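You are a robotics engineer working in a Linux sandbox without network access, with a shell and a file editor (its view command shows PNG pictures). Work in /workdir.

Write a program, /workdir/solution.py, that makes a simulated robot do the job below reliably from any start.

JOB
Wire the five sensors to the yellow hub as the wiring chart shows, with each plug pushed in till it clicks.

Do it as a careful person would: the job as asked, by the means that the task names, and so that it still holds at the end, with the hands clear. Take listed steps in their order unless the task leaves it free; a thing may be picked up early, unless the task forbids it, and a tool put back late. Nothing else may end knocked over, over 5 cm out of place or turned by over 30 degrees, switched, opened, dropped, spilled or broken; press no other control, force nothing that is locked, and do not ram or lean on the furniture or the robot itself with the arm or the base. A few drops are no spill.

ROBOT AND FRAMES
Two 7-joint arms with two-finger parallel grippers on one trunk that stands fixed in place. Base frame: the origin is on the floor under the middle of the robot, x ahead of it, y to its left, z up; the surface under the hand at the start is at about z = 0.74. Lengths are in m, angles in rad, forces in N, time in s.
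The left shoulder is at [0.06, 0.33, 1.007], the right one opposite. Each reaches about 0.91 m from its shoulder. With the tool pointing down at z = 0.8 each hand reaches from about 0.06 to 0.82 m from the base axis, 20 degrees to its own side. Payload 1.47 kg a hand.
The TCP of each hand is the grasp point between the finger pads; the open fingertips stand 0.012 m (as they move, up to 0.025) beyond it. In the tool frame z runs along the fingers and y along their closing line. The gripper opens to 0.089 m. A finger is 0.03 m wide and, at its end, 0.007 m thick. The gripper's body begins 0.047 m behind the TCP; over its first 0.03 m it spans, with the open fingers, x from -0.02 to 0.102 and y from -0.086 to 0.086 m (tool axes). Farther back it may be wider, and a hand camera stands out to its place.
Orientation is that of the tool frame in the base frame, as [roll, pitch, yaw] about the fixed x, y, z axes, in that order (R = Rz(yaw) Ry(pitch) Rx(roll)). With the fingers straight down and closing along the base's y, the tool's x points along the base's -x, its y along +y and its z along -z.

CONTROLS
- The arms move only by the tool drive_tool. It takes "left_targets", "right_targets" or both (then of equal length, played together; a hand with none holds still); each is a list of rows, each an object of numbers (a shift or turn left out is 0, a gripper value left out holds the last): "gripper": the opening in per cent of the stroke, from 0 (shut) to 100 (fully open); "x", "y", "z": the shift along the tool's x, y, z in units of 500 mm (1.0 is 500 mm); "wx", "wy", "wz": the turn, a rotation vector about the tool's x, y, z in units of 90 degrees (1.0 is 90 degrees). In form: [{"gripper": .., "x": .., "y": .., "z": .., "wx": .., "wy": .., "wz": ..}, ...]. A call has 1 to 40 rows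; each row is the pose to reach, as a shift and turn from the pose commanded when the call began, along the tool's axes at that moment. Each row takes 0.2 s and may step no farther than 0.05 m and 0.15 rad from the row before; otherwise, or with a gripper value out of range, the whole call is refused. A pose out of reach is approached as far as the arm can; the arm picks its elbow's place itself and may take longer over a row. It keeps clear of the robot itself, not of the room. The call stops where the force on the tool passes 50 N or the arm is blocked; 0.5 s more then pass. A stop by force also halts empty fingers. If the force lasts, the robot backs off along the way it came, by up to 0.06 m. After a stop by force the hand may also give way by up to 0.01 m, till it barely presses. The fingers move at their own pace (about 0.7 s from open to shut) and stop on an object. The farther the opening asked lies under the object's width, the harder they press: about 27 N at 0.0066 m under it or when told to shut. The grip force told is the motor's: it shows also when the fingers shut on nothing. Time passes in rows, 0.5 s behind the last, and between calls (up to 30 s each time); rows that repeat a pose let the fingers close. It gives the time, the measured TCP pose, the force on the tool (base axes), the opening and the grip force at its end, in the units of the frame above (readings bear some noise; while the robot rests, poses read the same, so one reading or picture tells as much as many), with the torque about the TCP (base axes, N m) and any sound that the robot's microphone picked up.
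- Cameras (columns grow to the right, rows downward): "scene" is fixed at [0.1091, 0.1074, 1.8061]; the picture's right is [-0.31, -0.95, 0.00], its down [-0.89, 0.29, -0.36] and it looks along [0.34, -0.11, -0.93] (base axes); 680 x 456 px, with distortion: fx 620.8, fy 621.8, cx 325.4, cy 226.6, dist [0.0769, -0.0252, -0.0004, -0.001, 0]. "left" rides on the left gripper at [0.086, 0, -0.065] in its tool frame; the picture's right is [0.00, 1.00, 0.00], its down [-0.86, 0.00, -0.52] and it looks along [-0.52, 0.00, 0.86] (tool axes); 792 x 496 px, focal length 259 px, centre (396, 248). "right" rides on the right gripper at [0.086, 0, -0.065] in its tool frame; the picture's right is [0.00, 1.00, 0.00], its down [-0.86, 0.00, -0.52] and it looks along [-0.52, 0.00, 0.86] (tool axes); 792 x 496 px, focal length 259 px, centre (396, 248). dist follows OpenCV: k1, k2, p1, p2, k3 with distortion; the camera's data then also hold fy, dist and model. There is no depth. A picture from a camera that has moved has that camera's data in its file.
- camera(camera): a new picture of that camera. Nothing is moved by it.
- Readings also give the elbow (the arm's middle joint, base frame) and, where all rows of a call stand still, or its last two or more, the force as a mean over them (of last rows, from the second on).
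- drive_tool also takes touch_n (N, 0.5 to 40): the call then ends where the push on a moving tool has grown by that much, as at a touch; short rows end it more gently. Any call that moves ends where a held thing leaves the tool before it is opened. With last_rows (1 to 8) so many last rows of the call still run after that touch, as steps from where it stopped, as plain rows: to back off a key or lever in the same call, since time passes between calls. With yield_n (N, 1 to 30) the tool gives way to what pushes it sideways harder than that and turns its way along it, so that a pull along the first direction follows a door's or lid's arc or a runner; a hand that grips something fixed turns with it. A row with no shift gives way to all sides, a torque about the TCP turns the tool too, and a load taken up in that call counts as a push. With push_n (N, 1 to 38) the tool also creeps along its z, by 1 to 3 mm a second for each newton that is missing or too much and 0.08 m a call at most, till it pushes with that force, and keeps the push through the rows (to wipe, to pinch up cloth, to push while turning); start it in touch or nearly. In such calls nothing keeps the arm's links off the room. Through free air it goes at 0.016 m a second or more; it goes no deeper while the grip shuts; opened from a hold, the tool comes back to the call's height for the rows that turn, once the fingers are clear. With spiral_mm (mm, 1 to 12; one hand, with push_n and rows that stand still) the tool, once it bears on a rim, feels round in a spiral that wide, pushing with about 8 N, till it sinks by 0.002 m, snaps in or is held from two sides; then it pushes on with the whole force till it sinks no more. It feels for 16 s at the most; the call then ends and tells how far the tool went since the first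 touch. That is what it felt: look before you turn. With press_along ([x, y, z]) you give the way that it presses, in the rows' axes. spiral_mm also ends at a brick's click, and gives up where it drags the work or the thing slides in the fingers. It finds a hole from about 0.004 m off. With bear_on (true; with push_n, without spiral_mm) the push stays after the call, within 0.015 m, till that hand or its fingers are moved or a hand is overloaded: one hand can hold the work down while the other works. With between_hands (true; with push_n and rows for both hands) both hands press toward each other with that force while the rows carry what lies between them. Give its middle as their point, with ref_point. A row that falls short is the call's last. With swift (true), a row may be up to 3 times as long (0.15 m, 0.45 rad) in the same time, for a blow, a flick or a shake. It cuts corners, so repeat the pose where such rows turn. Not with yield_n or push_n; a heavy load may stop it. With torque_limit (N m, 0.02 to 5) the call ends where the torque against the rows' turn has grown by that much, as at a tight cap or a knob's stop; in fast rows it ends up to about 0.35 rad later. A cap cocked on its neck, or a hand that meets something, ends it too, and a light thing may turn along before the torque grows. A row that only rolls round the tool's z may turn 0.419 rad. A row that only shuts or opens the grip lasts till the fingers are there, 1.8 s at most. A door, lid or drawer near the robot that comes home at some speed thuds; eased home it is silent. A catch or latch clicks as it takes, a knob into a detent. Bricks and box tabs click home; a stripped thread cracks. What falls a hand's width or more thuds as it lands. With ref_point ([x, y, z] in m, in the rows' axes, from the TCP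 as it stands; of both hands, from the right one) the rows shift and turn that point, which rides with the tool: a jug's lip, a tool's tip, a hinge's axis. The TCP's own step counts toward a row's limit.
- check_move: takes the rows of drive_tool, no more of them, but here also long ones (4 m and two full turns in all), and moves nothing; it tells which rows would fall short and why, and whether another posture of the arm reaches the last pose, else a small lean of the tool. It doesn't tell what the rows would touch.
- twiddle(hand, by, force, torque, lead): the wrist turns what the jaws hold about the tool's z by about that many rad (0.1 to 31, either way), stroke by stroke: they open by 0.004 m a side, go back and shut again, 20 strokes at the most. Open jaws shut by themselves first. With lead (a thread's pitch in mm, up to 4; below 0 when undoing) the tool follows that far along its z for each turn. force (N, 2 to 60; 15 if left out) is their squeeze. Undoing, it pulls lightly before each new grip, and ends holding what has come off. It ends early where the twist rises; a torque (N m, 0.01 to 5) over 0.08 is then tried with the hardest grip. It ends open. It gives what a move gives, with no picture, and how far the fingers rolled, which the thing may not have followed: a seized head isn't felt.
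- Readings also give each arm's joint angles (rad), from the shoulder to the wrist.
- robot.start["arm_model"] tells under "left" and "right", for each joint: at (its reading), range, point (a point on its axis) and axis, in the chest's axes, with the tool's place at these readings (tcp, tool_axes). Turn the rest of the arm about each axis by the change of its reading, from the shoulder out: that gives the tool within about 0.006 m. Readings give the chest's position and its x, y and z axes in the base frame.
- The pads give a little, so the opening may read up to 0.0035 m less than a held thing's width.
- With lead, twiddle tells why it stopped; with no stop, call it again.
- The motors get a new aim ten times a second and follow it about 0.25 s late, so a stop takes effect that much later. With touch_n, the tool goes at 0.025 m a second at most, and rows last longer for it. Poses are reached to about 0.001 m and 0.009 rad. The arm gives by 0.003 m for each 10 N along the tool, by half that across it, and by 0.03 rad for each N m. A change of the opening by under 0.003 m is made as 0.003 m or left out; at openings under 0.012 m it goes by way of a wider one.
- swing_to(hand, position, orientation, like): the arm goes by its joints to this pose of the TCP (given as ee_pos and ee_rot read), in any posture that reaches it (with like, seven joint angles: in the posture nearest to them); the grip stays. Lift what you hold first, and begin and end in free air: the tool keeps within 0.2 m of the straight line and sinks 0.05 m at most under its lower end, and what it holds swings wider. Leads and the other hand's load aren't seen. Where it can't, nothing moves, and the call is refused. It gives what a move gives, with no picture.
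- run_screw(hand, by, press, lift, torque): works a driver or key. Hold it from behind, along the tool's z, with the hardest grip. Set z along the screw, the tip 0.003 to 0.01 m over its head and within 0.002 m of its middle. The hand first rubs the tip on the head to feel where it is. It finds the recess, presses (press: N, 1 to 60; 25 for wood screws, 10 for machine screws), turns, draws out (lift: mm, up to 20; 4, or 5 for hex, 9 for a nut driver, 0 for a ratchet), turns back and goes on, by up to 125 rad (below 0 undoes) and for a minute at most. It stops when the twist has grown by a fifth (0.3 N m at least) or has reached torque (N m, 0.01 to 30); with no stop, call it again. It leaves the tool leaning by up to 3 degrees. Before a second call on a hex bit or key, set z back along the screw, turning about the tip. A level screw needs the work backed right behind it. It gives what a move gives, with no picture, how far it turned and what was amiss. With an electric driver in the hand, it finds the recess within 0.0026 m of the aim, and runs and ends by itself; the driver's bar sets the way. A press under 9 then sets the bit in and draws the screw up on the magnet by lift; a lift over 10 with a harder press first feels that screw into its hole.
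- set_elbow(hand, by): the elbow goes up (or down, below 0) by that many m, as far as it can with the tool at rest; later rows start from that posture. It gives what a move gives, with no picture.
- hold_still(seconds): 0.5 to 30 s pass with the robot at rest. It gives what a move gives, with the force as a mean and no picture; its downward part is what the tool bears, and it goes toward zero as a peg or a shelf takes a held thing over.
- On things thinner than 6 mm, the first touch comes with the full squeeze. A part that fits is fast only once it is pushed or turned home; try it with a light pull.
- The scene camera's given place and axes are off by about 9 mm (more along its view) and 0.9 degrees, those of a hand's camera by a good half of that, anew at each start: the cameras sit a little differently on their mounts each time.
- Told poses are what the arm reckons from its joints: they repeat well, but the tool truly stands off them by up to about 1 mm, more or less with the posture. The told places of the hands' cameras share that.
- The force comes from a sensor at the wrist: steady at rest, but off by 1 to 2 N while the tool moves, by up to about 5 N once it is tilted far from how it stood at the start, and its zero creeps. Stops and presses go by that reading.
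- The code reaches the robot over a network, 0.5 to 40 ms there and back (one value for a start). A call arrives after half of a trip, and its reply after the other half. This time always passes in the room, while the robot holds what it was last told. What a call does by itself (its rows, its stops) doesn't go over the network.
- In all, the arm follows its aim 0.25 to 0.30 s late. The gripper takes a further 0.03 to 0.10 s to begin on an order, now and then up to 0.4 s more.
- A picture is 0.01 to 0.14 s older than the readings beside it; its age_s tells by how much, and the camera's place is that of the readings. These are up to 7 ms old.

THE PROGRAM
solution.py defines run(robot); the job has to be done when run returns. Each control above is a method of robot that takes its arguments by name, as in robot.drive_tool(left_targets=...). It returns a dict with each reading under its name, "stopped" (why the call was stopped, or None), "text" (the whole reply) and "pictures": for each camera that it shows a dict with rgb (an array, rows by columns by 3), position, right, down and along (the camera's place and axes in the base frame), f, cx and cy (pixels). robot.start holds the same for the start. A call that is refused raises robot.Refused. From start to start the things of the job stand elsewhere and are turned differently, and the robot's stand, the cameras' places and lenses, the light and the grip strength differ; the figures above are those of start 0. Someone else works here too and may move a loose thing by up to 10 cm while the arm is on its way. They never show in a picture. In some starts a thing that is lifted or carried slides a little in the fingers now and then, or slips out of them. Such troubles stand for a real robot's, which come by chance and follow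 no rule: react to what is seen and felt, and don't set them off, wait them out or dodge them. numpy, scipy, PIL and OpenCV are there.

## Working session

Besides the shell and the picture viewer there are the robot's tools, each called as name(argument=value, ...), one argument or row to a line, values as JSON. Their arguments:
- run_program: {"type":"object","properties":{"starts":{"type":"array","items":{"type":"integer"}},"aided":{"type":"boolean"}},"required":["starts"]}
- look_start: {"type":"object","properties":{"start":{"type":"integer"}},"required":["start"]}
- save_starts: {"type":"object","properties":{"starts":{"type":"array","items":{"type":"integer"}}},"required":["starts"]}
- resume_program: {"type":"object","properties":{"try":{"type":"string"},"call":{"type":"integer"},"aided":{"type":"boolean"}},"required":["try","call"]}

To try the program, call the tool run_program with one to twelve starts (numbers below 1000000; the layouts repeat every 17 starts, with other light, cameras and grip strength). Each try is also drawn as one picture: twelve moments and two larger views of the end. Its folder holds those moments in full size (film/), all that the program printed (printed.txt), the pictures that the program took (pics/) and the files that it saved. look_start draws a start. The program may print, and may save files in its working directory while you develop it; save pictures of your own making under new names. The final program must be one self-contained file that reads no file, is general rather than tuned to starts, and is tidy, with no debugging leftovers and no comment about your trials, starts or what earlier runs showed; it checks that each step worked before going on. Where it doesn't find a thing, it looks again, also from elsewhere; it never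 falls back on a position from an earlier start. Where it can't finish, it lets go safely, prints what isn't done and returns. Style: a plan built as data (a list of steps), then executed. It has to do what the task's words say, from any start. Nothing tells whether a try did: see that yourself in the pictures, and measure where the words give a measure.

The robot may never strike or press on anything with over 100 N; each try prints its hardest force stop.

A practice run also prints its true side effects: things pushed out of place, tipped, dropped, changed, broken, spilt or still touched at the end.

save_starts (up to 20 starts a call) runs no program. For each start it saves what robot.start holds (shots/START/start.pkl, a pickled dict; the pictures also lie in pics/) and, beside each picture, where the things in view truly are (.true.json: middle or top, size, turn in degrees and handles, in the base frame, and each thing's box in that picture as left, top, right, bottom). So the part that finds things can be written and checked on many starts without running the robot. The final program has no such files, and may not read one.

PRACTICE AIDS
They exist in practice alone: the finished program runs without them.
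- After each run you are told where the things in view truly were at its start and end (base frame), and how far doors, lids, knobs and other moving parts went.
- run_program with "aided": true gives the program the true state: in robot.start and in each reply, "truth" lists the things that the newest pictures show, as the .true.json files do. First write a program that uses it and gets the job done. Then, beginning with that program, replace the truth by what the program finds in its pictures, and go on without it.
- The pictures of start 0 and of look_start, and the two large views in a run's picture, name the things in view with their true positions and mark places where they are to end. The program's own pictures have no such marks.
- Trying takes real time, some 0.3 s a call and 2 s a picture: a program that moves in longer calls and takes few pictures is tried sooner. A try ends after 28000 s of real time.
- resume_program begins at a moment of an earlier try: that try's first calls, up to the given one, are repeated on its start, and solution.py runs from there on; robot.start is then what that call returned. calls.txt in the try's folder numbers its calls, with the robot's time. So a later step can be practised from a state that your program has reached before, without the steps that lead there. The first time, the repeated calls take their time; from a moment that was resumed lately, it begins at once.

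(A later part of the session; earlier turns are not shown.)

run_program(
  starts=[413,414,415,416,417,418,419,420,421,422,423,424],
  aided=false,
)

```text
start 413: the program ran to its end; ended at 1146 s after 789 calls; force stops 0; side effects: none; picture: runs/036_start413/film.png
truly, at the start (base frame, m): yellow lead middle [0.599, 0.348, 0.744]; yellow plug middle [0.471, 0.393, 0.747], turned -100.0 degrees; yellow plug middle [0.464, 0.361, 0.747], turned -103.0 degrees; orange lead middle [0.613, 0.293, 0.744]; orange plug middle [0.479, 0.287, 0.747], turned -78.0 degrees; orange plug middle [0.483, 0.248, 0.747], turned -80.0 degrees; green lead middle [0.555, 0.209, 0.743]; green plug middle [0.418, 0.234, 0.747], turned -83.0 degrees; green plug middle [0.424, 0.189, 0.747], turned -82.0 degrees; purple lead middle [0.57, -0.278, 0.744]; purple plug middle [0.433, -0.29, 0.747], turned -77.0 degrees; purple plug middle [0.444, -0.322, 0.747], turned -78.0 degrees; blue lead middle [0.577, -0.33, 0.744]; blue plug middle [0.46, -0.391, 0.747], turned -52.0 degrees; blue plug middle [0.472, -0.418, 0.747], turned -55.0 degrees; wiring chart middle [0.849, -0.033, 0.873], turned -84.0 degrees
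truly, at the end (base frame, m): yellow lead middle [0.521, 0.031, 0.818]; yellow plug middle [0.484, 0.018, 0.8], turned -98.0 degrees; yellow plug middle [0.594, 0.05, 0.796], turned -135.0 degrees; orange lead middle [0.576, 0.055, 0.804]; orange plug middle [0.594, -0.05, 0.796], turned -37.0 degrees; orange plug middle [0.484, 0.085, 0.8], turned 91.0 degrees; green lead middle [0.518, -0.006, 0.81]; green plug middle [0.484, -0.118, 0.8], turned 161.0 degrees; green plug middle [0.594, 0.0, 0.796], turned -5.0 degrees; purple lead middle [0.509, -0.127, 0.814]; purple plug middle [0.484, -0.05, 0.8], turned 157.0 degrees; purple plug middle [0.594, -0.15, 0.796], turned 144.0 degrees; blue lead middle [0.504, -0.12, 0.837]; blue plug middle [0.594, -0.1, 0.796], turned -77.0 degrees; blue plug middle [0.484, -0.186, 0.8], turned -124.0 degrees
done: find the board
done: find the chart
done: measure the board
done: read the chart
done: find the leads
done: plug the lead between port 2 and sensor 4 from the left into port 2
done: plug the lead between port 2 and sensor 4 from the left into sensor 4 from the left
plug the lead between port 5 and sensor 3 from the left into port 5: the plug did not click
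done: plug the lead between port 5 and sensor 3 from the left into port 5
done: plug the lead between port 5 and sensor 3 from the left into sensor 3 from the left
plug the lead between sensor 1 from the left and port 3 into sensor 1 from the left: the plug did not find the hole
done: plug the lead between sensor 1 from the left and port 3 into sensor 1 from the left
done: plug the lead between sensor 1 from the left and port 3 into port 3
plug the lead between port 1 and sensor 2 from the left into port 1: the fingers did not close on the plug
done: plug the lead between port 1 and sensor 2 from the left into port 1
done: plug the lead between port 1 and sensor 2 from the left into sensor 2 from the left
plug the lead between sensor 5 from the left and port 4 into sensor 5 from the left: the fingers did not close on the plug
done: plug the lead between sensor 5 from the left and port 4 into sensor 5 from the left
done: plug the lead between sensor 5 from the left and port 4 into port 4
done: check the wiring
done: clear the hands

start 414: the program ran to its end; ended at 1022 s after 657 calls; force stops 0; side effects: none; picture: runs/036_start414/film.png
truly, at the start (base frame, m): yellow lead middle [0.68, 0.48, 0.743]; yellow plug middle [0.545, 0.5, 0.747], turned -89.0 degrees; yellow plug middle [0.546, 0.455, 0.747], turned -89.0 degrees; orange lead middle [0.674, 0.394, 0.743]; orange plug middle [0.538, 0.377, 0.747], turned -73.0 degrees; orange plug middle [0.551, 0.334, 0.747], turned -73.0 degrees; green lead middle [0.637, 0.285, 0.743]; green plug middle [0.501, 0.27, 0.747], turned -74.0 degrees; green plug middle [0.514, 0.226, 0.747], turned -74.0 degrees; purple lead middle [0.725, -0.23, 0.743]; purple plug middle [0.589, -0.245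, 0.747], turned -74.0 degrees; purple plug middle [0.602, -0.289, 0.747], turned -74.0 degrees; blue lead middle [0.616, -0.305, 0.743]; blue plug middle [0.48, -0.321, 0.747], turned -52.0 degrees; blue plug middle [0.508, -0.357, 0.747], turned -52.0 degrees
truly, at the end (base frame, m): yellow lead middle [0.667, 0.135, 0.826]; yellow plug middle [0.584, 0.068, 0.8], turned 110.0 degrees; yellow plug middle [0.694, 0.1, 0.796], turned -75.0 degrees; orange lead middle [0.673, 0.107, 0.796]; orange plug middle [0.695, 0.001, 0.796], turned -96.0 degrees; orange plug middle [0.583, 0.136, 0.801], turned 20.0 degrees; green lead middle [0.609, 0.019, 0.808]; green plug middle [0.584, -0.068, 0.8], turned 170.0 degrees; green plug middle [0.694, 0.05, 0.796], turned -19.0 degrees; purple lead middle [0.607, -0.068, 0.813]; purple plug middle [0.584, 0.0, 0.8], turned -180.0 degrees; purple plug middle [0.694, -0.1, 0.796], turned -172.0 degrees; blue lead middle [0.67, -0.137, 0.89]; blue plug middle [0.584, -0.136, 0.8], turned 167.0 degrees; blue plug middle [0.694, -0.05, 0.796], turned -74.0 degrees
done: find the board
done: find the chart
done: measure the board
done: read the chart
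done: find the leads
done: plug the lead between port 2 and sensor 4 from the left into port 2
done: plug the lead between port 2 and sensor 4 from the left into sensor 4 from the left
done: plug the lead between port 5 and sensor 3 from the left into port 5
done: plug the lead between port 5 and sensor 3 from the left into sensor 3 from the left
plug the lead between sensor 1 from the left and port 3 into sensor 1 from the left: the plug does not lie flat in the fingers
done: plug the lead between sensor 1 from the left and port 3 into sensor 1 from the left
done: plug the lead between sensor 1 from the left and port 3 into port 3
plug the lead between port 1 and sensor 2 from the left into port 1: the plug does not lie flat in the fingers
done: plug the lead between port 1 and sensor 2 from the left into port 1
done: plug the lead between port 1 and sensor 2 from the left into sensor 2 from the left
done: plug the lead between sensor 5 from the left and port 4 into sensor 5 from the left
plug the lead between sensor 5 from the left and port 4 into port 4: the plug did not find the hole
plug the lead between sensor 5 from the left and port 4 into port 4: the plug is not where it was seen
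done: plug the lead between sensor 5 from the left and port 4 into port 4
done: check the wiring
done: clear the hands

start 415: the program ran to its end; ended at 848 s after 532 calls; force stops 0; side effects: none; picture: runs/036_start415/film.png
truly, at the start (base frame, m): yellow lead middle [0.54, 0.36, 0.748]; yellow plug middle [0.451, 0.46, 0.747], turned -129.0 degrees; yellow plug middle [0.422, 0.425, 0.747], turned -129.0 degrees; orange lead middle [0.65, 0.409, 0.743]; orange plug middle [0.517, 0.378, 0.747], turned -67.0 degrees; orange plug middle [0.535, 0.336, 0.747], turned -67.0 degrees; green lead middle [0.586, 0.299, 0.743]; green plug middle [0.45, 0.292, 0.747], turned -77.0 degrees; green plug middle [0.46, 0.247, 0.747], turned -77.0 degrees; purple lead middle [0.608, -0.222, 0.743]; purple plug middle [0.472, -0.216, 0.747], turned -83.0 degrees; purple plug middle [0.477, -0.261, 0.747], turned -83.0 degrees; blue lead middle [0.553, -0.383, 0.743]; blue plug middle [0.431, -0.323, 0.747], turned -107.0 degrees; blue plug middle [0.418, -0.366, 0.747], turned -107.0 degrees; wiring chart middle [0.816, -0.116, 0.873], turned -92.0 degrees
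truly, at the end (base frame, m): yellow lead middle [0.516, 0.076, 0.814]; yellow plug middle [0.484, 0.069, 0.8], turned 68.0 degrees; yellow plug middle [0.593, 0.1, 0.796], turned 113.0 degrees; orange lead middle [0.581, 0.108, 0.811]; orange plug middle [0.594, 0.0, 0.796], turned -98.0 degrees; orange plug middle [0.484, 0.136, 0.8], turned 42.0 degrees; green lead middle [0.51, 0.051, 0.817]; green plug middle [0.483, -0.068, 0.8], turned 167.0 degrees; green plug middle [0.594, 0.05, 0.796], turned 6.0 degrees; purple lead middle [0.524, -0.055, 0.806]; purple plug middle [0.484, 0.0, 0.8], turned -146.0 degrees; purple plug middle [0.594, -0.1, 0.796], turned 170.0 degrees; blue lead middle [0.511, -0.102, 0.829]; blue plug middle [0.594, -0.05, 0.796], turned -105.0 degrees; blue plug middle [0.484, -0.137, 0.8], turned 145.0 degrees
done: find the board
done: find the chart
done: measure the board
done: read the chart
done: find the leads
done: plug the lead between port 2 and sensor 4 from the left into port 2
done: plug the lead between port 2 and sensor 4 from the left into sensor 4 from the left
done: plug the lead between port 5 and sensor 3 from the left into port 5
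done: plug the lead between port 5 and sensor 3 from the left into sensor 3 from the left
done: plug the lead between sensor 1 from the left and port 3 into sensor 1 from the left
done: plug the lead between sensor 1 from the left and port 3 into port 3
done: plug the lead between port 1 and sensor 2 from the left into port 1
done: plug the lead between port 1 and sensor 2 from the left into sensor 2 from the left
done: plug the lead between sensor 5 from the left and port 4 into sensor 5 from the left
done: plug the lead between sensor 5 from the left and port 4 into port 4
done: check the wiring
done: press home a plug that stands proud
done: press home a plug that stands proud
done: check the wiring
done: clear the hands

start 416: the program ran to its end; ended at 1066 s after 691 calls; force stops 0; side effects: none; picture: runs/036_start416/film.png
truly, at the start (base frame, m): yellow lead middle [0.731, 0.451, 0.744]; yellow plug middle [0.596, 0.429, 0.747], turned -71.0 degrees; yellow plug middle [0.611, 0.386, 0.747], turned -71.0 degrees; orange lead middle [0.672, 0.405, 0.743]; orange plug middle [0.542, 0.362, 0.747], turned -62.0 degrees; orange plug middle [0.564, 0.322, 0.747], turned -62.0 degrees; green lead middle [0.747, 0.251, 0.743]; green plug middle [0.633, 0.283, 0.747], turned -88.0 degrees; green plug middle [0.635, 0.238, 0.747], turned -88.0 degrees; purple lead middle [0.757, -0.208, 0.743]; purple plug middle [0.622, -0.228, 0.747], turned -72.0 degrees; purple plug middle [0.636, -0.272, 0.747], turned -72.0 degrees; blue lead middle [0.697, -0.368, 0.743]; blue plug middle [0.561, -0.356, 0.747], turned -86.0 degrees; blue plug middle [0.564, -0.402, 0.747], turned -86.0 degrees
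truly, at the end (base frame, m): yellow lead middle [0.676, 0.101, 0.825]; yellow plug middle [0.584, 0.068, 0.8], turned 171.0 degrees; yellow plug middle [0.694, 0.1, 0.796], turned 148.0 degrees; orange lead middle [0.689, 0.111, 0.82]; orange plug middle [0.694, 0.001, 0.796], turned -95.0 degrees; orange plug middle [0.584, 0.136, 0.8], turned 22.0 degrees; green lead middle [0.694, -0.007, 0.845]; green plug middle [0.584, -0.068, 0.8], turned -151.0 degrees; green plug middle [0.694, 0.05, 0.796], turned -43.0 degrees; purple lead middle [0.632, -0.053, 0.801]; purple plug middle [0.694, -0.1, 0.796], turned -15.0 degrees; purple plug middle [0.584, 0.0, 0.8], turned 68.0 degrees; blue lead middle [0.66, -0.157, 0.811]; blue plug middle [0.694, -0.05, 0.796], turned -178.0 degrees; blue plug middle [0.584, -0.136, 0.8], turned 150.0 degrees
done: find the board
done: find the chart
done: measure the board
done: read the chart
done: find the leads
done: plug the lead between port 2 and sensor 4 from the left into port 2
done: plug the lead between port 2 and sensor 4 from the left into sensor 4 from the left
plug the lead between port 5 and sensor 3 from the left into port 5: something is in the way of the hand
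done: plug the lead between port 5 and sensor 3 from the left into port 5
done: plug the lead between port 5 and sensor 3 from the left into sensor 3 from the left
done: plug the lead between sensor 1 from the left and port 3 into sensor 1 from the left
done: plug the lead between sensor 1 from the left and port 3 into port 3
done: plug the lead between port 1 and sensor 2 from the left into port 1
done: plug the lead between port 1 and sensor 2 from the left into sensor 2 from the left
done: plug the lead between sensor 5 from the left and port 4 into sensor 5 from the left
plug the lead between sensor 5 from the left and port 4 into port 4: the plug did not click
port 5 is empty again
done: look for a plug that has popped out
plug the lead between port 5 and sensor 3 from the left into port 5: the fingers did not close on the plug
plug the lead between port 5 and sensor 3 from the left into port 5: the fingers did not close on the plug
done: plug the lead between port 5 and sensor 3 from the left into port 5
done: plug the lead between sensor 5 from the left and port 4 into port 4
done: check the wiring
done: clear the hands

start 417: the program ran to its end; ended at 1017 s after 679 calls; force stops 0; side effects: none; picture: runs/036_start417/film.png
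truly, at the start (base frame, m): yellow lead middle [0.571, 0.332, 0.743]; yellow plug middle [0.436, 0.349, 0.747], turned -87.0 degrees; yellow plug middle [0.438, 0.304, 0.747], turned -87.0 degrees; orange lead middle [0.587, 0.236, 0.743]; orange plug middle [0.452, 0.252, 0.747], turned -87.0 degrees; orange plug middle [0.454, 0.207, 0.747], turned -87.0 degrees; green lead middle [0.682, 0.195, 0.745]; green plug middle [0.551, 0.158, 0.747], turned 104.0 degrees; green plug middle [0.578, 0.12, 0.748], turned 131.0 degrees; purple lead middle [0.673, -0.409, 0.745]; purple plug middle [0.55, -0.339, 0.747], turned -112.0 degrees; purple plug middle [0.543, -0.384, 0.747], turned -111.0 degrees; blue lead middle [0.683, -0.437, 0.745]; blue plug middle [0.547, -0.459, 0.748], turned -71.0 degrees; blue plug middle [0.566, -0.503, 0.747], turned -72.0 degrees
truly, at the end (base frame, m): yellow lead middle [0.607, 0.024, 0.803]; yellow plug middle [0.534, -0.032, 0.8], turned 108.0 degrees; yellow plug middle [0.644, 0.0, 0.796], turned -132.0 degrees; orange lead middle [0.63, -0.029, 0.809]; orange plug middle [0.644, -0.1, 0.796], turned 139.0 degrees; orange plug middle [0.533, 0.036, 0.8], turned 37.0 degrees; green lead middle [0.558, -0.056, 0.804]; green plug middle [0.534, -0.168, 0.8], turned -16.0 degrees; green plug middle [0.644, -0.05, 0.796], turned 146.0 degrees; purple lead middle [0.594, -0.215, 0.826]; purple plug middle [0.644, -0.201, 0.797], turned 150.0 degrees; purple plug middle [0.534, -0.101, 0.8], turned -31.0 degrees; blue lead middle [0.595, -0.225, 0.84]; blue plug middle [0.644, -0.15, 0.796], turned 46.0 degrees; blue plug middle [0.534, -0.236, 0.8], turned 171.0 degrees
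done: find the board
done: find the chart
done: measure the board
done: read the chart
done: find the leads
done: plug the lead between port 2 and sensor 4 from the left into port 2
done: plug the lead between port 2 and sensor 4 from the left into sensor 4 from the left
done: plug the lead between port 5 and sensor 3 from the left into port 5
plug the lead between port 5 and sensor 3 from the left into sensor 3 from the left: the plug does not lie flat in the fingers
done: plug the lead between port 5 and sensor 3 from the left into sensor 3 from the left
done: plug the lead between sensor 1 from the left and port 3 into sensor 1 from the left
done: plug the lead between sensor 1 from the left and port 3 into port 3
done: plug the lead between port 1 and sensor 2 from the left into port 1
done: plug the lead between port 1 and sensor 2 from the left into sensor 2 from the left
done: plug the lead between sensor 5 from the left and port 4 into sensor 5 from the left
plug the lead between sensor 5 from the left and port 4 into port 4: no loose plug of the lead is in sight
plug the lead between sensor 5 from the left and port 4 into port 4: no loose plug of the lead is in sight
done: free a lead that is stuck
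done: look for a plug that has popped out
done: plug the lead between sensor 5 from the left and port 4 into sensor 5 from the left
done: plug the lead between sensor 5 from the left and port 4 into port 4
done: check the wiring
done: clear the hands

start 418: the program ran to its end; ended at 975 s after 620 calls; force stops 0; side effects: none; picture: runs/036_start418/film.png
truly, at the start (base frame, m): yellow lead middle [0.626, 0.312, 0.744]; yellow plug middle [0.484, 0.314, 0.747], turned -86.0 degrees; yellow plug middle [0.503, 0.269, 0.747], turned -84.0 degrees; orange lead middle [0.687, 0.267, 0.744]; orange plug middle [0.582, 0.189, 0.747], turned -40.0 degrees; orange plug middle [0.601, 0.158, 0.747], turned -47.0 degrees; green lead middle [0.592, 0.146, 0.743]; green plug middle [0.456, 0.138, 0.747], turned -77.0 degrees; green plug middle [0.466, 0.094, 0.747], turned -77.0 degrees; purple lead middle [0.68, -0.474, 0.743]; purple plug middle [0.567, -0.397, 0.747], turned -114.0 degrees; purple plug middle [0.549, -0.436, 0.748], turned -111.0 degrees; blue lead middle [0.583, -0.485, 0.744]; blue plug middle [0.438, -0.498, 0.747], turned -75.0 degrees; blue plug middle [0.47, -0.544, 0.747], turned -80.0 degrees
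truly, at the end (base frame, m): yellow lead middle [0.607, -0.037, 0.812]; yellow plug middle [0.534, -0.082, 0.8], turned 101.0 degrees; yellow plug middle [0.643, -0.049, 0.796], turned -172.0 degrees; orange lead middle [0.59, -0.038, 0.804]; orange plug middle [0.534, -0.014, 0.8], turned -16.0 degrees; orange plug middle [0.644, -0.149, 0.796], turned -104.0 degrees; green lead middle [0.586, -0.109, 0.793]; green plug middle [0.533, -0.218, 0.8], turned 160.0 degrees; green plug middle [0.644, -0.1, 0.796], turned -45.0 degrees; purple lead middle [0.565, -0.261, 0.831]; purple plug middle [0.644, -0.25, 0.796], turned 149.0 degrees; purple plug middle [0.534, -0.15, 0.8], turned -33.0 degrees; blue lead middle [0.572, -0.29, 0.816]; blue plug middle [0.534, -0.286, 0.8], turned 145.0 degrees; blue plug middle [0.644, -0.2, 0.796], turned 68.0 degrees
done: find the board
done: find the chart
done: measure the board
done: read the chart
done: find the leads
done: plug the lead between port 2 and sensor 4 from the left into port 2
done: plug the lead between port 2 and sensor 4 from the left into sensor 4 from the left
done: plug the lead between port 5 and sensor 3 from the left into port 5
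plug the lead between port 5 and sensor 3 from the left into sensor 3 from the left: the right hand fell short (stopped in row 2 (right hand): the held thing left the tool; the commanded pose is now the measured one)
done: plug the lead between port 5 and sensor 3 from the left into sensor 3 from the left
plug the lead between sensor 1 from the left and port 3 into sensor 1 from the left: the plug did not find the hole
plug the lead between sensor 1 from the left and port 3 into sensor 1 from the left: the fingers did not close on the plug
done: plug the lead between sensor 1 from the left and port 3 into sensor 1 from the left
done: plug the lead between sensor 1 from the left and port 3 into port 3
done: plug the lead between port 1 and sensor 2 from the left into port 1
done: plug the lead between port 1 and sensor 2 from the left into sensor 2 from the left
done: plug the lead between sensor 5 from the left and port 4 into sensor 5 from the left
done: plug the lead between sensor 5 from the left and port 4 into port 4
done: check the wiring
done: clear the hands

start 419: the program ran to its end; ended at 1117 s after 712 calls; force stops 0; side effects: none; picture: runs/036_start419/film.png
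truly, at the start (base frame, m): yellow lead middle [0.577, 0.5, 0.743]; yellow plug middle [0.45, 0.449, 0.747], turned -58.0 degrees; yellow plug middle [0.474, 0.41, 0.747], turned -58.0 degrees; orange lead middle [0.467, 0.308, 0.743]; orange plug middle [0.33, 0.311, 0.747], turned -82.0 degrees; orange plug middle [0.337, 0.266, 0.747], turned -82.0 degrees; green lead middle [0.517, 0.159, 0.743]; green plug middle [0.403, 0.209, 0.747], turned -122.0 degrees; green plug middle [0.379, 0.17, 0.747], turned -122.0 degrees; purple lead middle [0.569, -0.279, 0.743]; purple plug middle [0.436, -0.305, 0.747], turned -69.0 degrees; purple plug middle [0.452, -0.348, 0.747], turned -69.0 degrees; blue lead middle [0.495, -0.391, 0.743]; blue plug middle [0.364, -0.426, 0.747], turned -66.0 degrees; blue plug middle [0.382, -0.467, 0.747], turned -66.0 degrees
truly, at the end (base frame, m): yellow lead middle [0.448, 0.08, 0.814]; yellow plug middle [0.433, 0.018, 0.8], turned -162.0 degrees; yellow plug middle [0.544, 0.05, 0.796], turned 95.0 degrees; orange lead middle [0.431, -0.001, 0.801]; orange plug middle [0.543, -0.05, 0.796], turned 15.0 degrees; orange plug middle [0.434, 0.086, 0.8], turned 45.0 degrees; green lead middle [0.453, -0.026, 0.808]; green plug middle [0.544, 0.0, 0.796], turned -3.0 degrees; green plug middle [0.434, -0.118, 0.8], turned 133.0 degrees; purple lead middle [0.498, -0.085, 0.81]; purple plug middle [0.544, -0.15, 0.796], turned 130.0 degrees; purple plug middle [0.434, -0.05, 0.8], turned -12.0 degrees; blue lead middle [0.482, -0.094, 0.818]; blue plug middle [0.434, -0.186, 0.8], turned -71.0 degrees; blue plug middle [0.544, -0.1, 0.796], turned 146.0 degrees
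done: find the board
done: find the chart
done: measure the board
done: read the chart
done: find the leads
done: plug the lead between port 2 and sensor 4 from the left into port 2
done: plug the lead between port 2 and sensor 4 from the left into sensor 4 from the left
done: plug the lead between port 5 and sensor 3 from the left into port 5
plug the lead between port 5 and sensor 3 from the left into sensor 3 from the left: the plug slid out of the fingers
done: plug the lead between port 5 and sensor 3 from the left into sensor 3 from the left
done: plug the lead between sensor 1 from the left and port 3 into sensor 1 from the left
done: plug the lead between sensor 1 from the left and port 3 into port 3
done: plug the lead between port 1 and sensor 2 from the left into port 1
plug the lead between port 1 and sensor 2 from the left into sensor 2 from the left: the plug did not click
done: plug the lead between port 1 and sensor 2 from the left into sensor 2 from the left
done: plug the lead between sensor 5 from the left and port 4 into sensor 5 from the left
plug the lead between sensor 5 from the left and port 4 into port 4: no loose plug of the lead is in sight
plug the lead between sensor 5 from the left and port 4 into port 4: no loose plug of the lead is in sight
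done: free a lead that is stuck
done: look for a plug that has popped out
done: plug the lead between sensor 5 from the left and port 4 into sensor 5 from the left
done: plug the lead between sensor 5 from the left and port 4 into port 4
done: check the wiring
done: press home a plug that stands proud
done: check the wiring
done: clear the hands

start 420: the program ran to its end; ended at 931 s after 611 calls; force stops 0; side effects: none; picture: runs/036_start420/film.png
truly, at the start (base frame, m): yellow lead middle [0.688, 0.287, 0.744]; yellow plug middle [0.581, 0.373, 0.747], turned -120.0 degrees; yellow plug middle [0.561, 0.335, 0.747], turned -117.0 degrees; orange lead middle [0.67, 0.244, 0.744]; orange plug middle [0.528, 0.264, 0.747], turned -94.0 degrees; orange plug middle [0.545, 0.215, 0.747], turned -91.0 degrees; green lead middle [0.611, 0.132, 0.743]; green plug middle [0.477, 0.159, 0.747], turned -91.0 degrees; green plug middle [0.476, 0.113, 0.747], turned -91.0 degrees; purple lead middle [0.702, -0.319, 0.743]; purple plug middle [0.567, -0.339, 0.747], turned -72.0 degrees; purple plug middle [0.581, -0.382, 0.748], turned -71.0 degrees; blue lead middle [0.632, -0.391, 0.743]; blue plug middle [0.501, -0.357, 0.747], turned -95.0 degrees; blue plug middle [0.497, -0.403, 0.747], turned -95.0 degrees
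truly, at the end (base frame, m): yellow lead middle [0.68, -0.003, 0.815]; yellow plug middle [0.584, -0.032, 0.8], turned 126.0 degrees; yellow plug middle [0.694, 0.0, 0.796], turned 87.0 degrees; orange lead middle [0.683, -0.002, 0.801]; orange plug middle [0.693, -0.099, 0.796], turned 150.0 degrees; orange plug middle [0.583, 0.036, 0.8], turned -28.0 degrees; green lead middle [0.673, -0.148, 0.801]; green plug middle [0.694, -0.05, 0.796], turned -68.0 degrees; green plug middle [0.583, -0.169, 0.8], turned 13.0 degrees; purple lead middle [0.603, -0.17, 0.821]; purple plug middle [0.584, -0.1, 0.8], turned 173.0 degrees; purple plug middle [0.694, -0.199, 0.796], turned -174.0 degrees; blue lead middle [0.596, -0.213, 0.81]; blue plug middle [0.694, -0.15, 0.796], turned 20.0 degrees; blue plug middle [0.584, -0.236, 0.8], turned 150.0 degrees
done: find the board
done: find the chart
done: measure the board
done: read the chart
find the leads: only 4 leads are in sight
find the leads: only 4 leads are in sight
done: find the leads
done: plug the lead between port 2 and sensor 4 from the left into port 2
plug the lead between port 2 and sensor 4 from the left into sensor 4 from the left: something is in the way of the hand
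plug the lead between port 2 and sensor 4 from the left into sensor 4 from the left: the plug slid out of the fingers
done: plug the lead between port 2 and sensor 4 from the left into sensor 4 from the left
plug the lead between port 5 and sensor 3 from the left into port 5: the plug does not lie flat in the fingers
done: plug the lead between port 5 and sensor 3 from the left into port 5
plug the lead between port 5 and sensor 3 from the left into sensor 3 from the left: the plug slid out of the fingers
done: plug the lead between port 5 and sensor 3 from the left into sensor 3 from the left
done: plug the lead between sensor 1 from the left and port 3 into sensor 1 from the left
done: plug the lead between sensor 1 from the left and port 3 into port 3
done: plug the lead between port 1 and sensor 2 from the left into port 1
done: plug the lead between port 1 and sensor 2 from the left into sensor 2 from the left
done: plug the lead between sensor 5 from the left and port 4 into sensor 5 from the left
done: plug the lead between sensor 5 from the left and port 4 into port 4
done: check the wiring
done: clear the hands

start 421: the program ran to its end; ended at 695 s after 454 calls; force stops 0; side effects: none; picture: runs/036_start421/film.png
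truly, at the start (base frame, m): yellow lead middle [0.631, 0.338, 0.743]; yellow plug middle [0.507, 0.394, 0.747], turned -105.0 degrees; yellow plug middle [0.495, 0.349, 0.747], turned -105.0 degrees; orange lead middle [0.584, 0.215, 0.744]; orange plug middle [0.464, 0.278, 0.747], turned -104.0 degrees; orange plug middle [0.449, 0.234, 0.747], turned -105.0 degrees; green lead middle [0.647, 0.189, 0.744]; green plug middle [0.513, 0.168, 0.748], turned -73.0 degrees; green plug middle [0.525, 0.125, 0.747], turned -72.0 degrees; purple lead middle [0.599, -0.308, 0.743]; purple plug middle [0.461, -0.319, 0.747], turned -66.0 degrees; purple plug middle [0.479, -0.361, 0.747], turned -66.0 degrees; blue lead middle [0.629, -0.441, 0.743]; blue plug middle [0.493, -0.454, 0.747], turned -75.0 degrees; blue plug middle [0.505, -0.498, 0.747], turned -75.0 degrees
truly, at the end (base frame, m): yellow lead middle [0.558, -0.045, 0.913]; yellow plug middle [0.484, -0.032, 0.8], turned 104.0 degrees; yellow plug middle [0.594, 0.0, 0.796], turned -141.0 degrees; orange lead middle [0.496, -0.063, 0.824]; orange plug middle [0.593, -0.099, 0.796], turned -96.0 degrees; orange plug middle [0.484, 0.036, 0.8], turned 23.0 degrees; green lead middle [0.543, -0.118, 0.797]; green plug middle [0.484, -0.169, 0.8], turned 160.0 degrees; green plug middle [0.594, -0.05, 0.796], turned -18.0 degrees; purple lead middle [0.554, -0.169, 0.816]; purple plug middle [0.484, -0.1, 0.8], turned 131.0 degrees; purple plug middle [0.594, -0.2, 0.796], turned 128.0 degrees; blue lead middle [0.566, -0.246, 0.868]; blue plug middle [0.484, -0.236, 0.8], turned 167.0 degrees; blue plug middle [0.594, -0.15, 0.796], turned 107.0 degrees
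done: find the board
done: find the chart
done: measure the board
done: read the chart
done: find the leads
done: plug the lead between port 2 and sensor 4 from the left into port 2
done: plug the lead between port 2 and sensor 4 from the left into sensor 4 from the left
done: plug the lead between port 5 and sensor 3 from the left into port 5
done: plug the lead between port 5 and sensor 3 from the left into sensor 3 from the left
done: plug the lead between sensor 1 from the left and port 3 into sensor 1 from the left
done: plug the lead between sensor 1 from the left and port 3 into port 3
done: plug the lead between port 1 and sensor 2 from the left into port 1
done: plug the lead between port 1 and sensor 2 from the left into sensor 2 from the left
done: plug the lead between sensor 5 from the left and port 4 into sensor 5 from the left
done: plug the lead between sensor 5 from the left and port 4 into port 4
done: check the wiring
done: clear the hands

start 422: the program ran to its end; ended at 1108 s after 712 calls; force stops 0; side effects: none; picture: runs/036_start422/film.png
truly, at the start (base frame, m): yellow lead middle [0.755, 0.241, 0.743]; yellow plug middle [0.636, 0.309, 0.747], turned -112.0 degrees; yellow plug middle [0.621, 0.266, 0.747], turned -110.0 degrees; orange lead middle [0.793, 0.125, 0.746]; orange plug middle [0.697, 0.221, 0.748], turned -124.0 degrees; orange plug middle [0.668, 0.181, 0.747], turned -122.0 degrees; green lead middle [0.715, 0.136, 0.743]; green plug middle [0.579, 0.117, 0.747], turned -73.0 degrees; green plug middle [0.594, 0.075, 0.747], turned -74.0 degrees; purple lead middle [0.67, -0.416, 0.743]; purple plug middle [0.538, -0.384, 0.747], turned -94.0 degrees; purple plug middle [0.535, -0.43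, 0.747], turned -94.0 degrees; blue lead middle [0.706, -0.483, 0.743]; blue plug middle [0.57, -0.478, 0.747], turned -82.0 degrees; blue plug middle [0.576, -0.523, 0.747], turned -82.0 degrees
truly, at the end (base frame, m): yellow lead middle [0.659, -0.091, 0.817]; yellow plug middle [0.633, -0.081, 0.8], turned 78.0 degrees; yellow plug middle [0.744, -0.05, 0.796], turned -38.0 degrees; orange lead middle [0.671, -0.106, 0.807]; orange plug middle [0.744, -0.15, 0.796], turned -120.0 degrees; orange plug middle [0.634, -0.013, 0.8], turned 136.0 degrees; green lead middle [0.685, -0.117, 0.797]; green plug middle [0.633, -0.218, 0.8], turned 160.0 degrees; green plug middle [0.744, -0.1, 0.796], turned -78.0 degrees; purple lead middle [0.654, -0.221, 0.812]; purple plug middle [0.634, -0.15, 0.8], turned 169.0 degrees; purple plug middle [0.744, -0.25, 0.796], turned -175.0 degrees; blue lead middle [0.745, -0.259, 0.827]; blue plug middle [0.744, -0.2, 0.796], turned -112.0 degrees; blue plug middle [0.634, -0.286, 0.8], turned 149.0 degrees
done: find the board
done: find the chart
done: measure the board
done: read the chart
done: find the leads
plug the lead between port 2 and sensor 4 from the left into port 2: the plug slid out of the fingers
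done: plug the lead between port 2 and sensor 4 from the left into port 2
done: plug the lead between port 2 and sensor 4 from the left into sensor 4 from the left
done: plug the lead between port 5 and sensor 3 from the left into port 5
done: plug the lead between port 5 and sensor 3 from the left into sensor 3 from the left
done: plug the lead between sensor 1 from the left and port 3 into sensor 1 from the left
done: plug the lead between sensor 1 from the left and port 3 into port 3
plug the lead between port 1 and sensor 2 from the left into port 1: the plug did not click
done: plug the lead between port 1 and sensor 2 from the left into port 1
done: plug the lead between port 1 and sensor 2 from the left into sensor 2 from the left
plug the lead between sensor 5 from the left and port 4 into sensor 5 from the left: the plug is not where it was seen
done: plug the lead between sensor 5 from the left and port 4 into sensor 5 from the left
plug the lead between sensor 5 from the left and port 4 into port 4: the plug did not find the hole
plug the lead between sensor 5 from the left and port 4 into port 4: the plug slid out of the fingers
done: plug the lead between sensor 5 from the left and port 4 into port 4
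done: check the wiring
done: clear the hands

start 423: the program ran to its end; ended at 755 s after 487 calls; force stops 0; side effects: none; picture: runs/036_start423/film.png
truly, at the start (base frame, m): yellow lead middle [0.681, 0.396, 0.743]; yellow plug middle [0.546, 0.377, 0.747], turned -72.0 degrees; yellow plug middle [0.56, 0.334, 0.747], turned -72.0 degrees; orange lead middle [0.725, 0.18, 0.743]; orange plug middle [0.606, 0.246, 0.747], turned -109.0 degrees; orange plug middle [0.591, 0.203, 0.747], turned -109.0 degrees; green lead middle [0.615, 0.211, 0.749]; green plug middle [0.482, 0.186, 0.747], turned -67.0 degrees; green plug middle [0.499, 0.144, 0.747], turned -67.0 degrees; purple lead middle [0.699, -0.446, 0.746]; purple plug middle [0.603, -0.349, 0.747], turned -127.0 degrees; purple plug middle [0.58, -0.383, 0.747], turned -121.0 degrees; blue lead middle [0.702, -0.47, 0.744]; blue plug middle [0.566, -0.438, 0.747], turned -99.0 degrees; blue plug middle [0.571, -0.482, 0.747], turned -99.0 degrees
truly, at the end (base frame, m): yellow lead middle [0.655, 0.041, 0.844]; yellow plug middle [0.583, -0.031, 0.8], turned 101.0 degrees; yellow plug middle [0.694, 0.0, 0.796], turned -62.0 degrees; orange lead middle [0.674, -0.041, 0.818]; orange plug middle [0.693, -0.099, 0.796], turned 124.0 degrees; orange plug middle [0.583, 0.035, 0.801], turned -43.0 degrees; green lead middle [0.644, -0.11, 0.805]; green plug middle [0.583, -0.168, 0.8], turned 161.0 degrees; green plug middle [0.694, -0.049, 0.797], turned -67.0 degrees; purple lead middle [0.612, -0.192, 0.834]; purple plug middle [0.694, -0.2, 0.796], turned -175.0 degrees; purple plug middle [0.584, -0.1, 0.8], turned 15.0 degrees; blue lead middle [0.599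, -0.223, 0.832]; blue plug middle [0.694, -0.15, 0.796], turned -24.0 degrees; blue plug middle [0.584, -0.236, 0.8], turned 55.0 degrees
done: find the board
done: find the chart
done: measure the board
done: read the chart
done: find the leads
done: plug the lead between port 2 and sensor 4 from the left into port 2
done: plug the lead between port 2 and sensor 4 from the left into sensor 4 from the left
done: plug the lead between port 5 and sensor 3 from the left into port 5
done: plug the lead between port 5 and sensor 3 from the left into sensor 3 from the left
done: plug the lead between sensor 1 from the left and port 3 into sensor 1 from the left
done: plug the lead between sensor 1 from the left and port 3 into port 3
done: plug the lead between port 1 and sensor 2 from the left into port 1
done: plug the lead between port 1 and sensor 2 from the left into sensor 2 from the left
done: plug the lead between sensor 5 from the left and port 4 into sensor 5 from the left
done: plug the lead between sensor 5 from the left and port 4 into port 4
done: check the wiring
done: clear the hands

start 424: the program ran to its end; ended at 827 s after 546 calls; force stops 0; side effects: none; picture: runs/036_start424/film.png
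truly, at the start (base frame, m): yellow lead middle [0.573, 0.293, 0.743]; yellow plug middle [0.451, 0.353, 0.747], turned -107.0 degrees; yellow plug middle [0.438, 0.31, 0.747], turned -107.0 degrees; orange lead middle [0.65, 0.218, 0.743]; orange plug middle [0.517, 0.248, 0.747], turned -93.0 degrees; orange plug middle [0.514, 0.203, 0.747], turned -93.0 degrees; green lead middle [0.576, 0.148, 0.743]; green plug middle [0.447, 0.193, 0.747], turned -100.0 degrees; green plug middle [0.44, 0.149, 0.747], turned -100.0 degrees; purple lead middle [0.606, -0.299, 0.747]; purple plug middle [0.47, -0.328, 0.747], turned -56.0 degrees; purple plug middle [0.495, -0.366, 0.747], turned -56.0 degrees; blue lead middle [0.545, -0.401, 0.743]; blue plug middle [0.408, -0.4, 0.747], turned -81.0 degrees; blue plug middle [0.416, -0.445, 0.747], turned -81.0 degrees; wiring chart middle [0.781, -0.064, 0.873], turned -98.0 degrees
truly, at the end (base frame, m): yellow lead middle [0.532, -0.035, 0.816]; yellow plug middle [0.484, -0.031, 0.8], turned 104.0 degrees; yellow plug middle [0.594, 0.0, 0.796], turned 117.0 degrees; orange lead middle [0.571, 0.002, 0.789]; orange plug middle [0.594, -0.1, 0.796], turned -73.0 degrees; orange plug middle [0.483, 0.035, 0.8], turned 22.0 degrees; green lead middle [0.535, -0.074, 0.804]; green plug middle [0.483, -0.169, 0.8], turned 161.0 degrees; green plug middle [0.594, -0.05, 0.796], turned -24.0 degrees; purple lead middle [0.539, -0.112, 0.82]; purple plug middle [0.594, -0.2, 0.796], turned 148.0 degrees; purple plug middle [0.484, -0.1, 0.8], turned -3.0 degrees; blue lead middle [0.508, -0.196, 0.816]; blue plug middle [0.484, -0.236, 0.8], turned 155.0 degrees; blue plug middle [0.594, -0.15, 0.796], turned -179.0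 degrees
done: find the board
done: find the chart
done: measure the board
done: read the chart
done: find the leads
done: plug the lead between port 2 and sensor 4 from the left into port 2
done: plug the lead between port 2 and sensor 4 from the left into sensor 4 from the left
done: plug the lead between port 5 and sensor 3 from the left into port 5
plug the lead between port 5 and sensor 3 from the left into sensor 3 from the left: the plug does not lie flat in the fingers
done: plug the lead between port 5 and sensor 3 from the left into sensor 3 from the left
done: plug the lead between sensor 1 from the left and port 3 into sensor 1 from the left
done: plug the lead between sensor 1 from the left and port 3 into port 3
done: plug the lead between port 1 and sensor 2 from the left into port 1
done: plug the lead between port 1 and sensor 2 from the left into sensor 2 from the left
done: plug the lead between sensor 5 from the left and port 4 into sensor 5 from the left
plug the lead between sensor 5 from the left and port 4 into port 4: the plug slid out of the fingers
swing_to was refused: it found no way there; nothing moved
plug the lead between sensor 5 from the left and port 4 into port 4: the plug slid out of the fingers
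done: plug the lead between sensor 5 from the left and port 4 into port 4
done: check the wiring
done: clear the hands
```

```bash
cd /workdir; ls runs | tail -20; cmp solution.py tmp/solution_036.py && echo same; wc -l solution.py; ls runs/036_start417
```

```text
031_start367
031_start369
031_start371
031_start383
032_start357
033_start371
034_start371
035_start357
036_start413
036_start414
036_start415
036_start416
036_start417
036_start418
036_start419
036_start420
036_start421
036_start422
036_start423
036_start424
same
1828 solution.py
calls.txt
film
film.png
pics
printed.txt
solution.py
```

```bash
cd /workdir; grep -n -i -E "open\(|pickle|\.load|truth|imwrite|\.save|start [0-9]|trial|run [0-9]|debug|TODO" solution.py | head -30; sed -n 1,120p solution.py
```

```text
763:def fit_plug(score, trials, steps):
764:    """The plug that fits best, starting from the best of the trials."""
765:    params, match = climb(score, trials[score(trials).argmax()], steps, 3)
772:def plug_trials(middles, rises):
782:            plug = fit_plug(score, plug_trials([middle], [0]), FLAT_STEPS)
820:            plug = fit_plug(score, plug_trials(middles[best], np.radians([-80, -55, -30, -12, 0, 12, 30])), FREE_STEPS)
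822:                flat = fit_plug(score, plug_trials(middles[:1], [0]), FLAT_STEPS)
826:                plugs += [fit_plug(score, plug_trials([middle], [0]), FLAT_STEPS) for middle in ring]
834:    trials = start + grid(*[spread(-0.006, 0.006, 0.003)] * 2, [0], [-0.15, 0, 0.15], [0])
835:    seen = fit_plug(plug_score([view], hue), trials, FLAT_STEPS)
1816:    while todo := [step for step in plan if not step.done and step.attempts < step.tries]:
1817:        min(todo, key=lambda step: (step.closing, step.attempts // 8)).attempt(job)
"""Wire five sensors to the yellow hub as the wiring chart shows.

Every hand pose used here keeps the closing line level, so it is given by a place, a heading (where
the hand camera stands, seen from the fingers) and a lean (fingers toward the camera's side if > 0).
"""
import re
from collections import Counter, defaultdict
from contextlib import suppress
from dataclasses import dataclass, field, replace
from functools import cached_property, partial

import cv2
import numpy as np
from scipy.ndimage import gaussian_filter1d, map_coordinates
from scipy.optimize import least_squares, linear_sum_assignment
from scipy.spatial import KDTree
from scipy.spatial.transform import Rotation

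UP = np.array([0.0, 0.0, 1.0])
TABLE = 0.74
HEADINGS = np.radians(np.arange(0.0, 360.0, 10.0))

# The plug, measured from its tip.
PLUG_RADIUS = 0.0075
NUT = (0.011, 0.023)
OUTLINE = np.array([(4, 4.5), (9, 4.5), (17, 7.5), (23, 7.5), (29, 7.5), (35, 7.5), (41, 7.5), (50, 3)]) / 1000  # as balls
SEATED_DEPTH = 0.011

# The board in its own frame: the origin lies under the middle port, x points away from the robot.
ROW = np.arange(2.0, -3.0, -1.0)
SOCKETS = np.array([(-0.1097, 0.068 * k, 0.788) for k in ROW] + [(0.0, 0.05 * k, 0.7835) for k in ROW])
LABELS = np.array([(-0.1685, 0.068 * k, 0.7487) for k in ROW] + [(-0.0228, 0.05 * k, 0.7746) for k in ROW])
LABEL_HALVES = [(0.009, 0.0265)] * 5 + [(0.009, 0.0095)] * 5
PLATE = (-0.194, 0.035, -0.18, 0.18, 0.7485)
HUB = (-0.038, 0.016, -0.133, 0.133, 0.775)
TABLE_EDGE = -0.263
SENSORS = [(-0.146, -0.095, y - 0.016, y + 0.016, 0.781) for y in SOCKETS[:5, 1]]

# The hand in its tool frame.
STROKE = 0.089
FINGER_END = 0.0253
FINGER_HALF = 0.015


class Trouble(Exception):
    """A move or a check did not work out."""


class OutOfReach(Trouble):
    """A plug cannot be found or got at."""


def unit(v):
    v = np.asarray(v, float)
    return v / np.linalg.norm(v, axis=-1, keepdims=True)


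def turn(vector):
    return Rotation.from_rotvec(vector).as_matrix()


def wrap(angle):
    return (angle + np.pi) % (2 * np.pi) - np.pi


def level(heading):
    """The level unit vector of a heading."""
    return np.stack([np.cos(heading), np.sin(heading), np.zeros_like(heading)], -1)


def bearing(v):
    return np.arctan2(v[..., 1], v[..., 0])


def frame(heading, lean):
    """The tool's axes as columns."""
    heading, lean = np.broadcast_arrays(np.asarray(heading, float), np.asarray(lean, float))
    ahead, s, c = level(heading), np.sin(lean)[..., None], np.cos(lean)[..., None]
    x, z = c * ahead + s * UP, s * ahead - c * UP
    return np.stack([x, np.cross(z, x), z], -1)


def angles(axes):
    """Heading and lean of the tool's axes."""
    return wrap(bearing(axes[..., 1]) + np.pi / 2), np.arctan2(axes[..., 2, 0], -axes[..., 2, 2])


def apply(axes, v):
    return np.einsum("...ij,...j->...i", axes, v)


def grid(*ranges):
    return np.stack(np.meshgrid(*ranges, indexing="ij"), -1).reshape(-1, len(ranges))


def spread(low, high, step):
    return np.linspace(low, high, int(np.ceil((high - low) / step)) + 1)


def climb(score, start, steps, halvings=4):
    """Pattern search: the parameters near start with the best score, and that score."""
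    best, steps = np.array(start, float), np.array(steps, float)
    moves = grid(*[[0, -1, 1] if step else [0] for step in steps])
    for _ in range(60):
        scores = score(best + moves * steps)
        best += moves[scores.argmax()] * steps
        if scores.argmax() == 0:
            steps, halvings = steps / 2, halvings - 1
            if halvings < 0:
                break
    return best, scores.max()


# ---------------------------------------------------------------- arms

class Chain:
    """Kinematics of one arm, for many postures at once."""

    REST = np.array([0.5, 0.3, -0.3, 1.7, 0.0, 1.3, 0.0])
    STIFFNESS = np.array([0.3, 0.1, 0.6, 0.0, 0.3, 0.05, 0.0])
```

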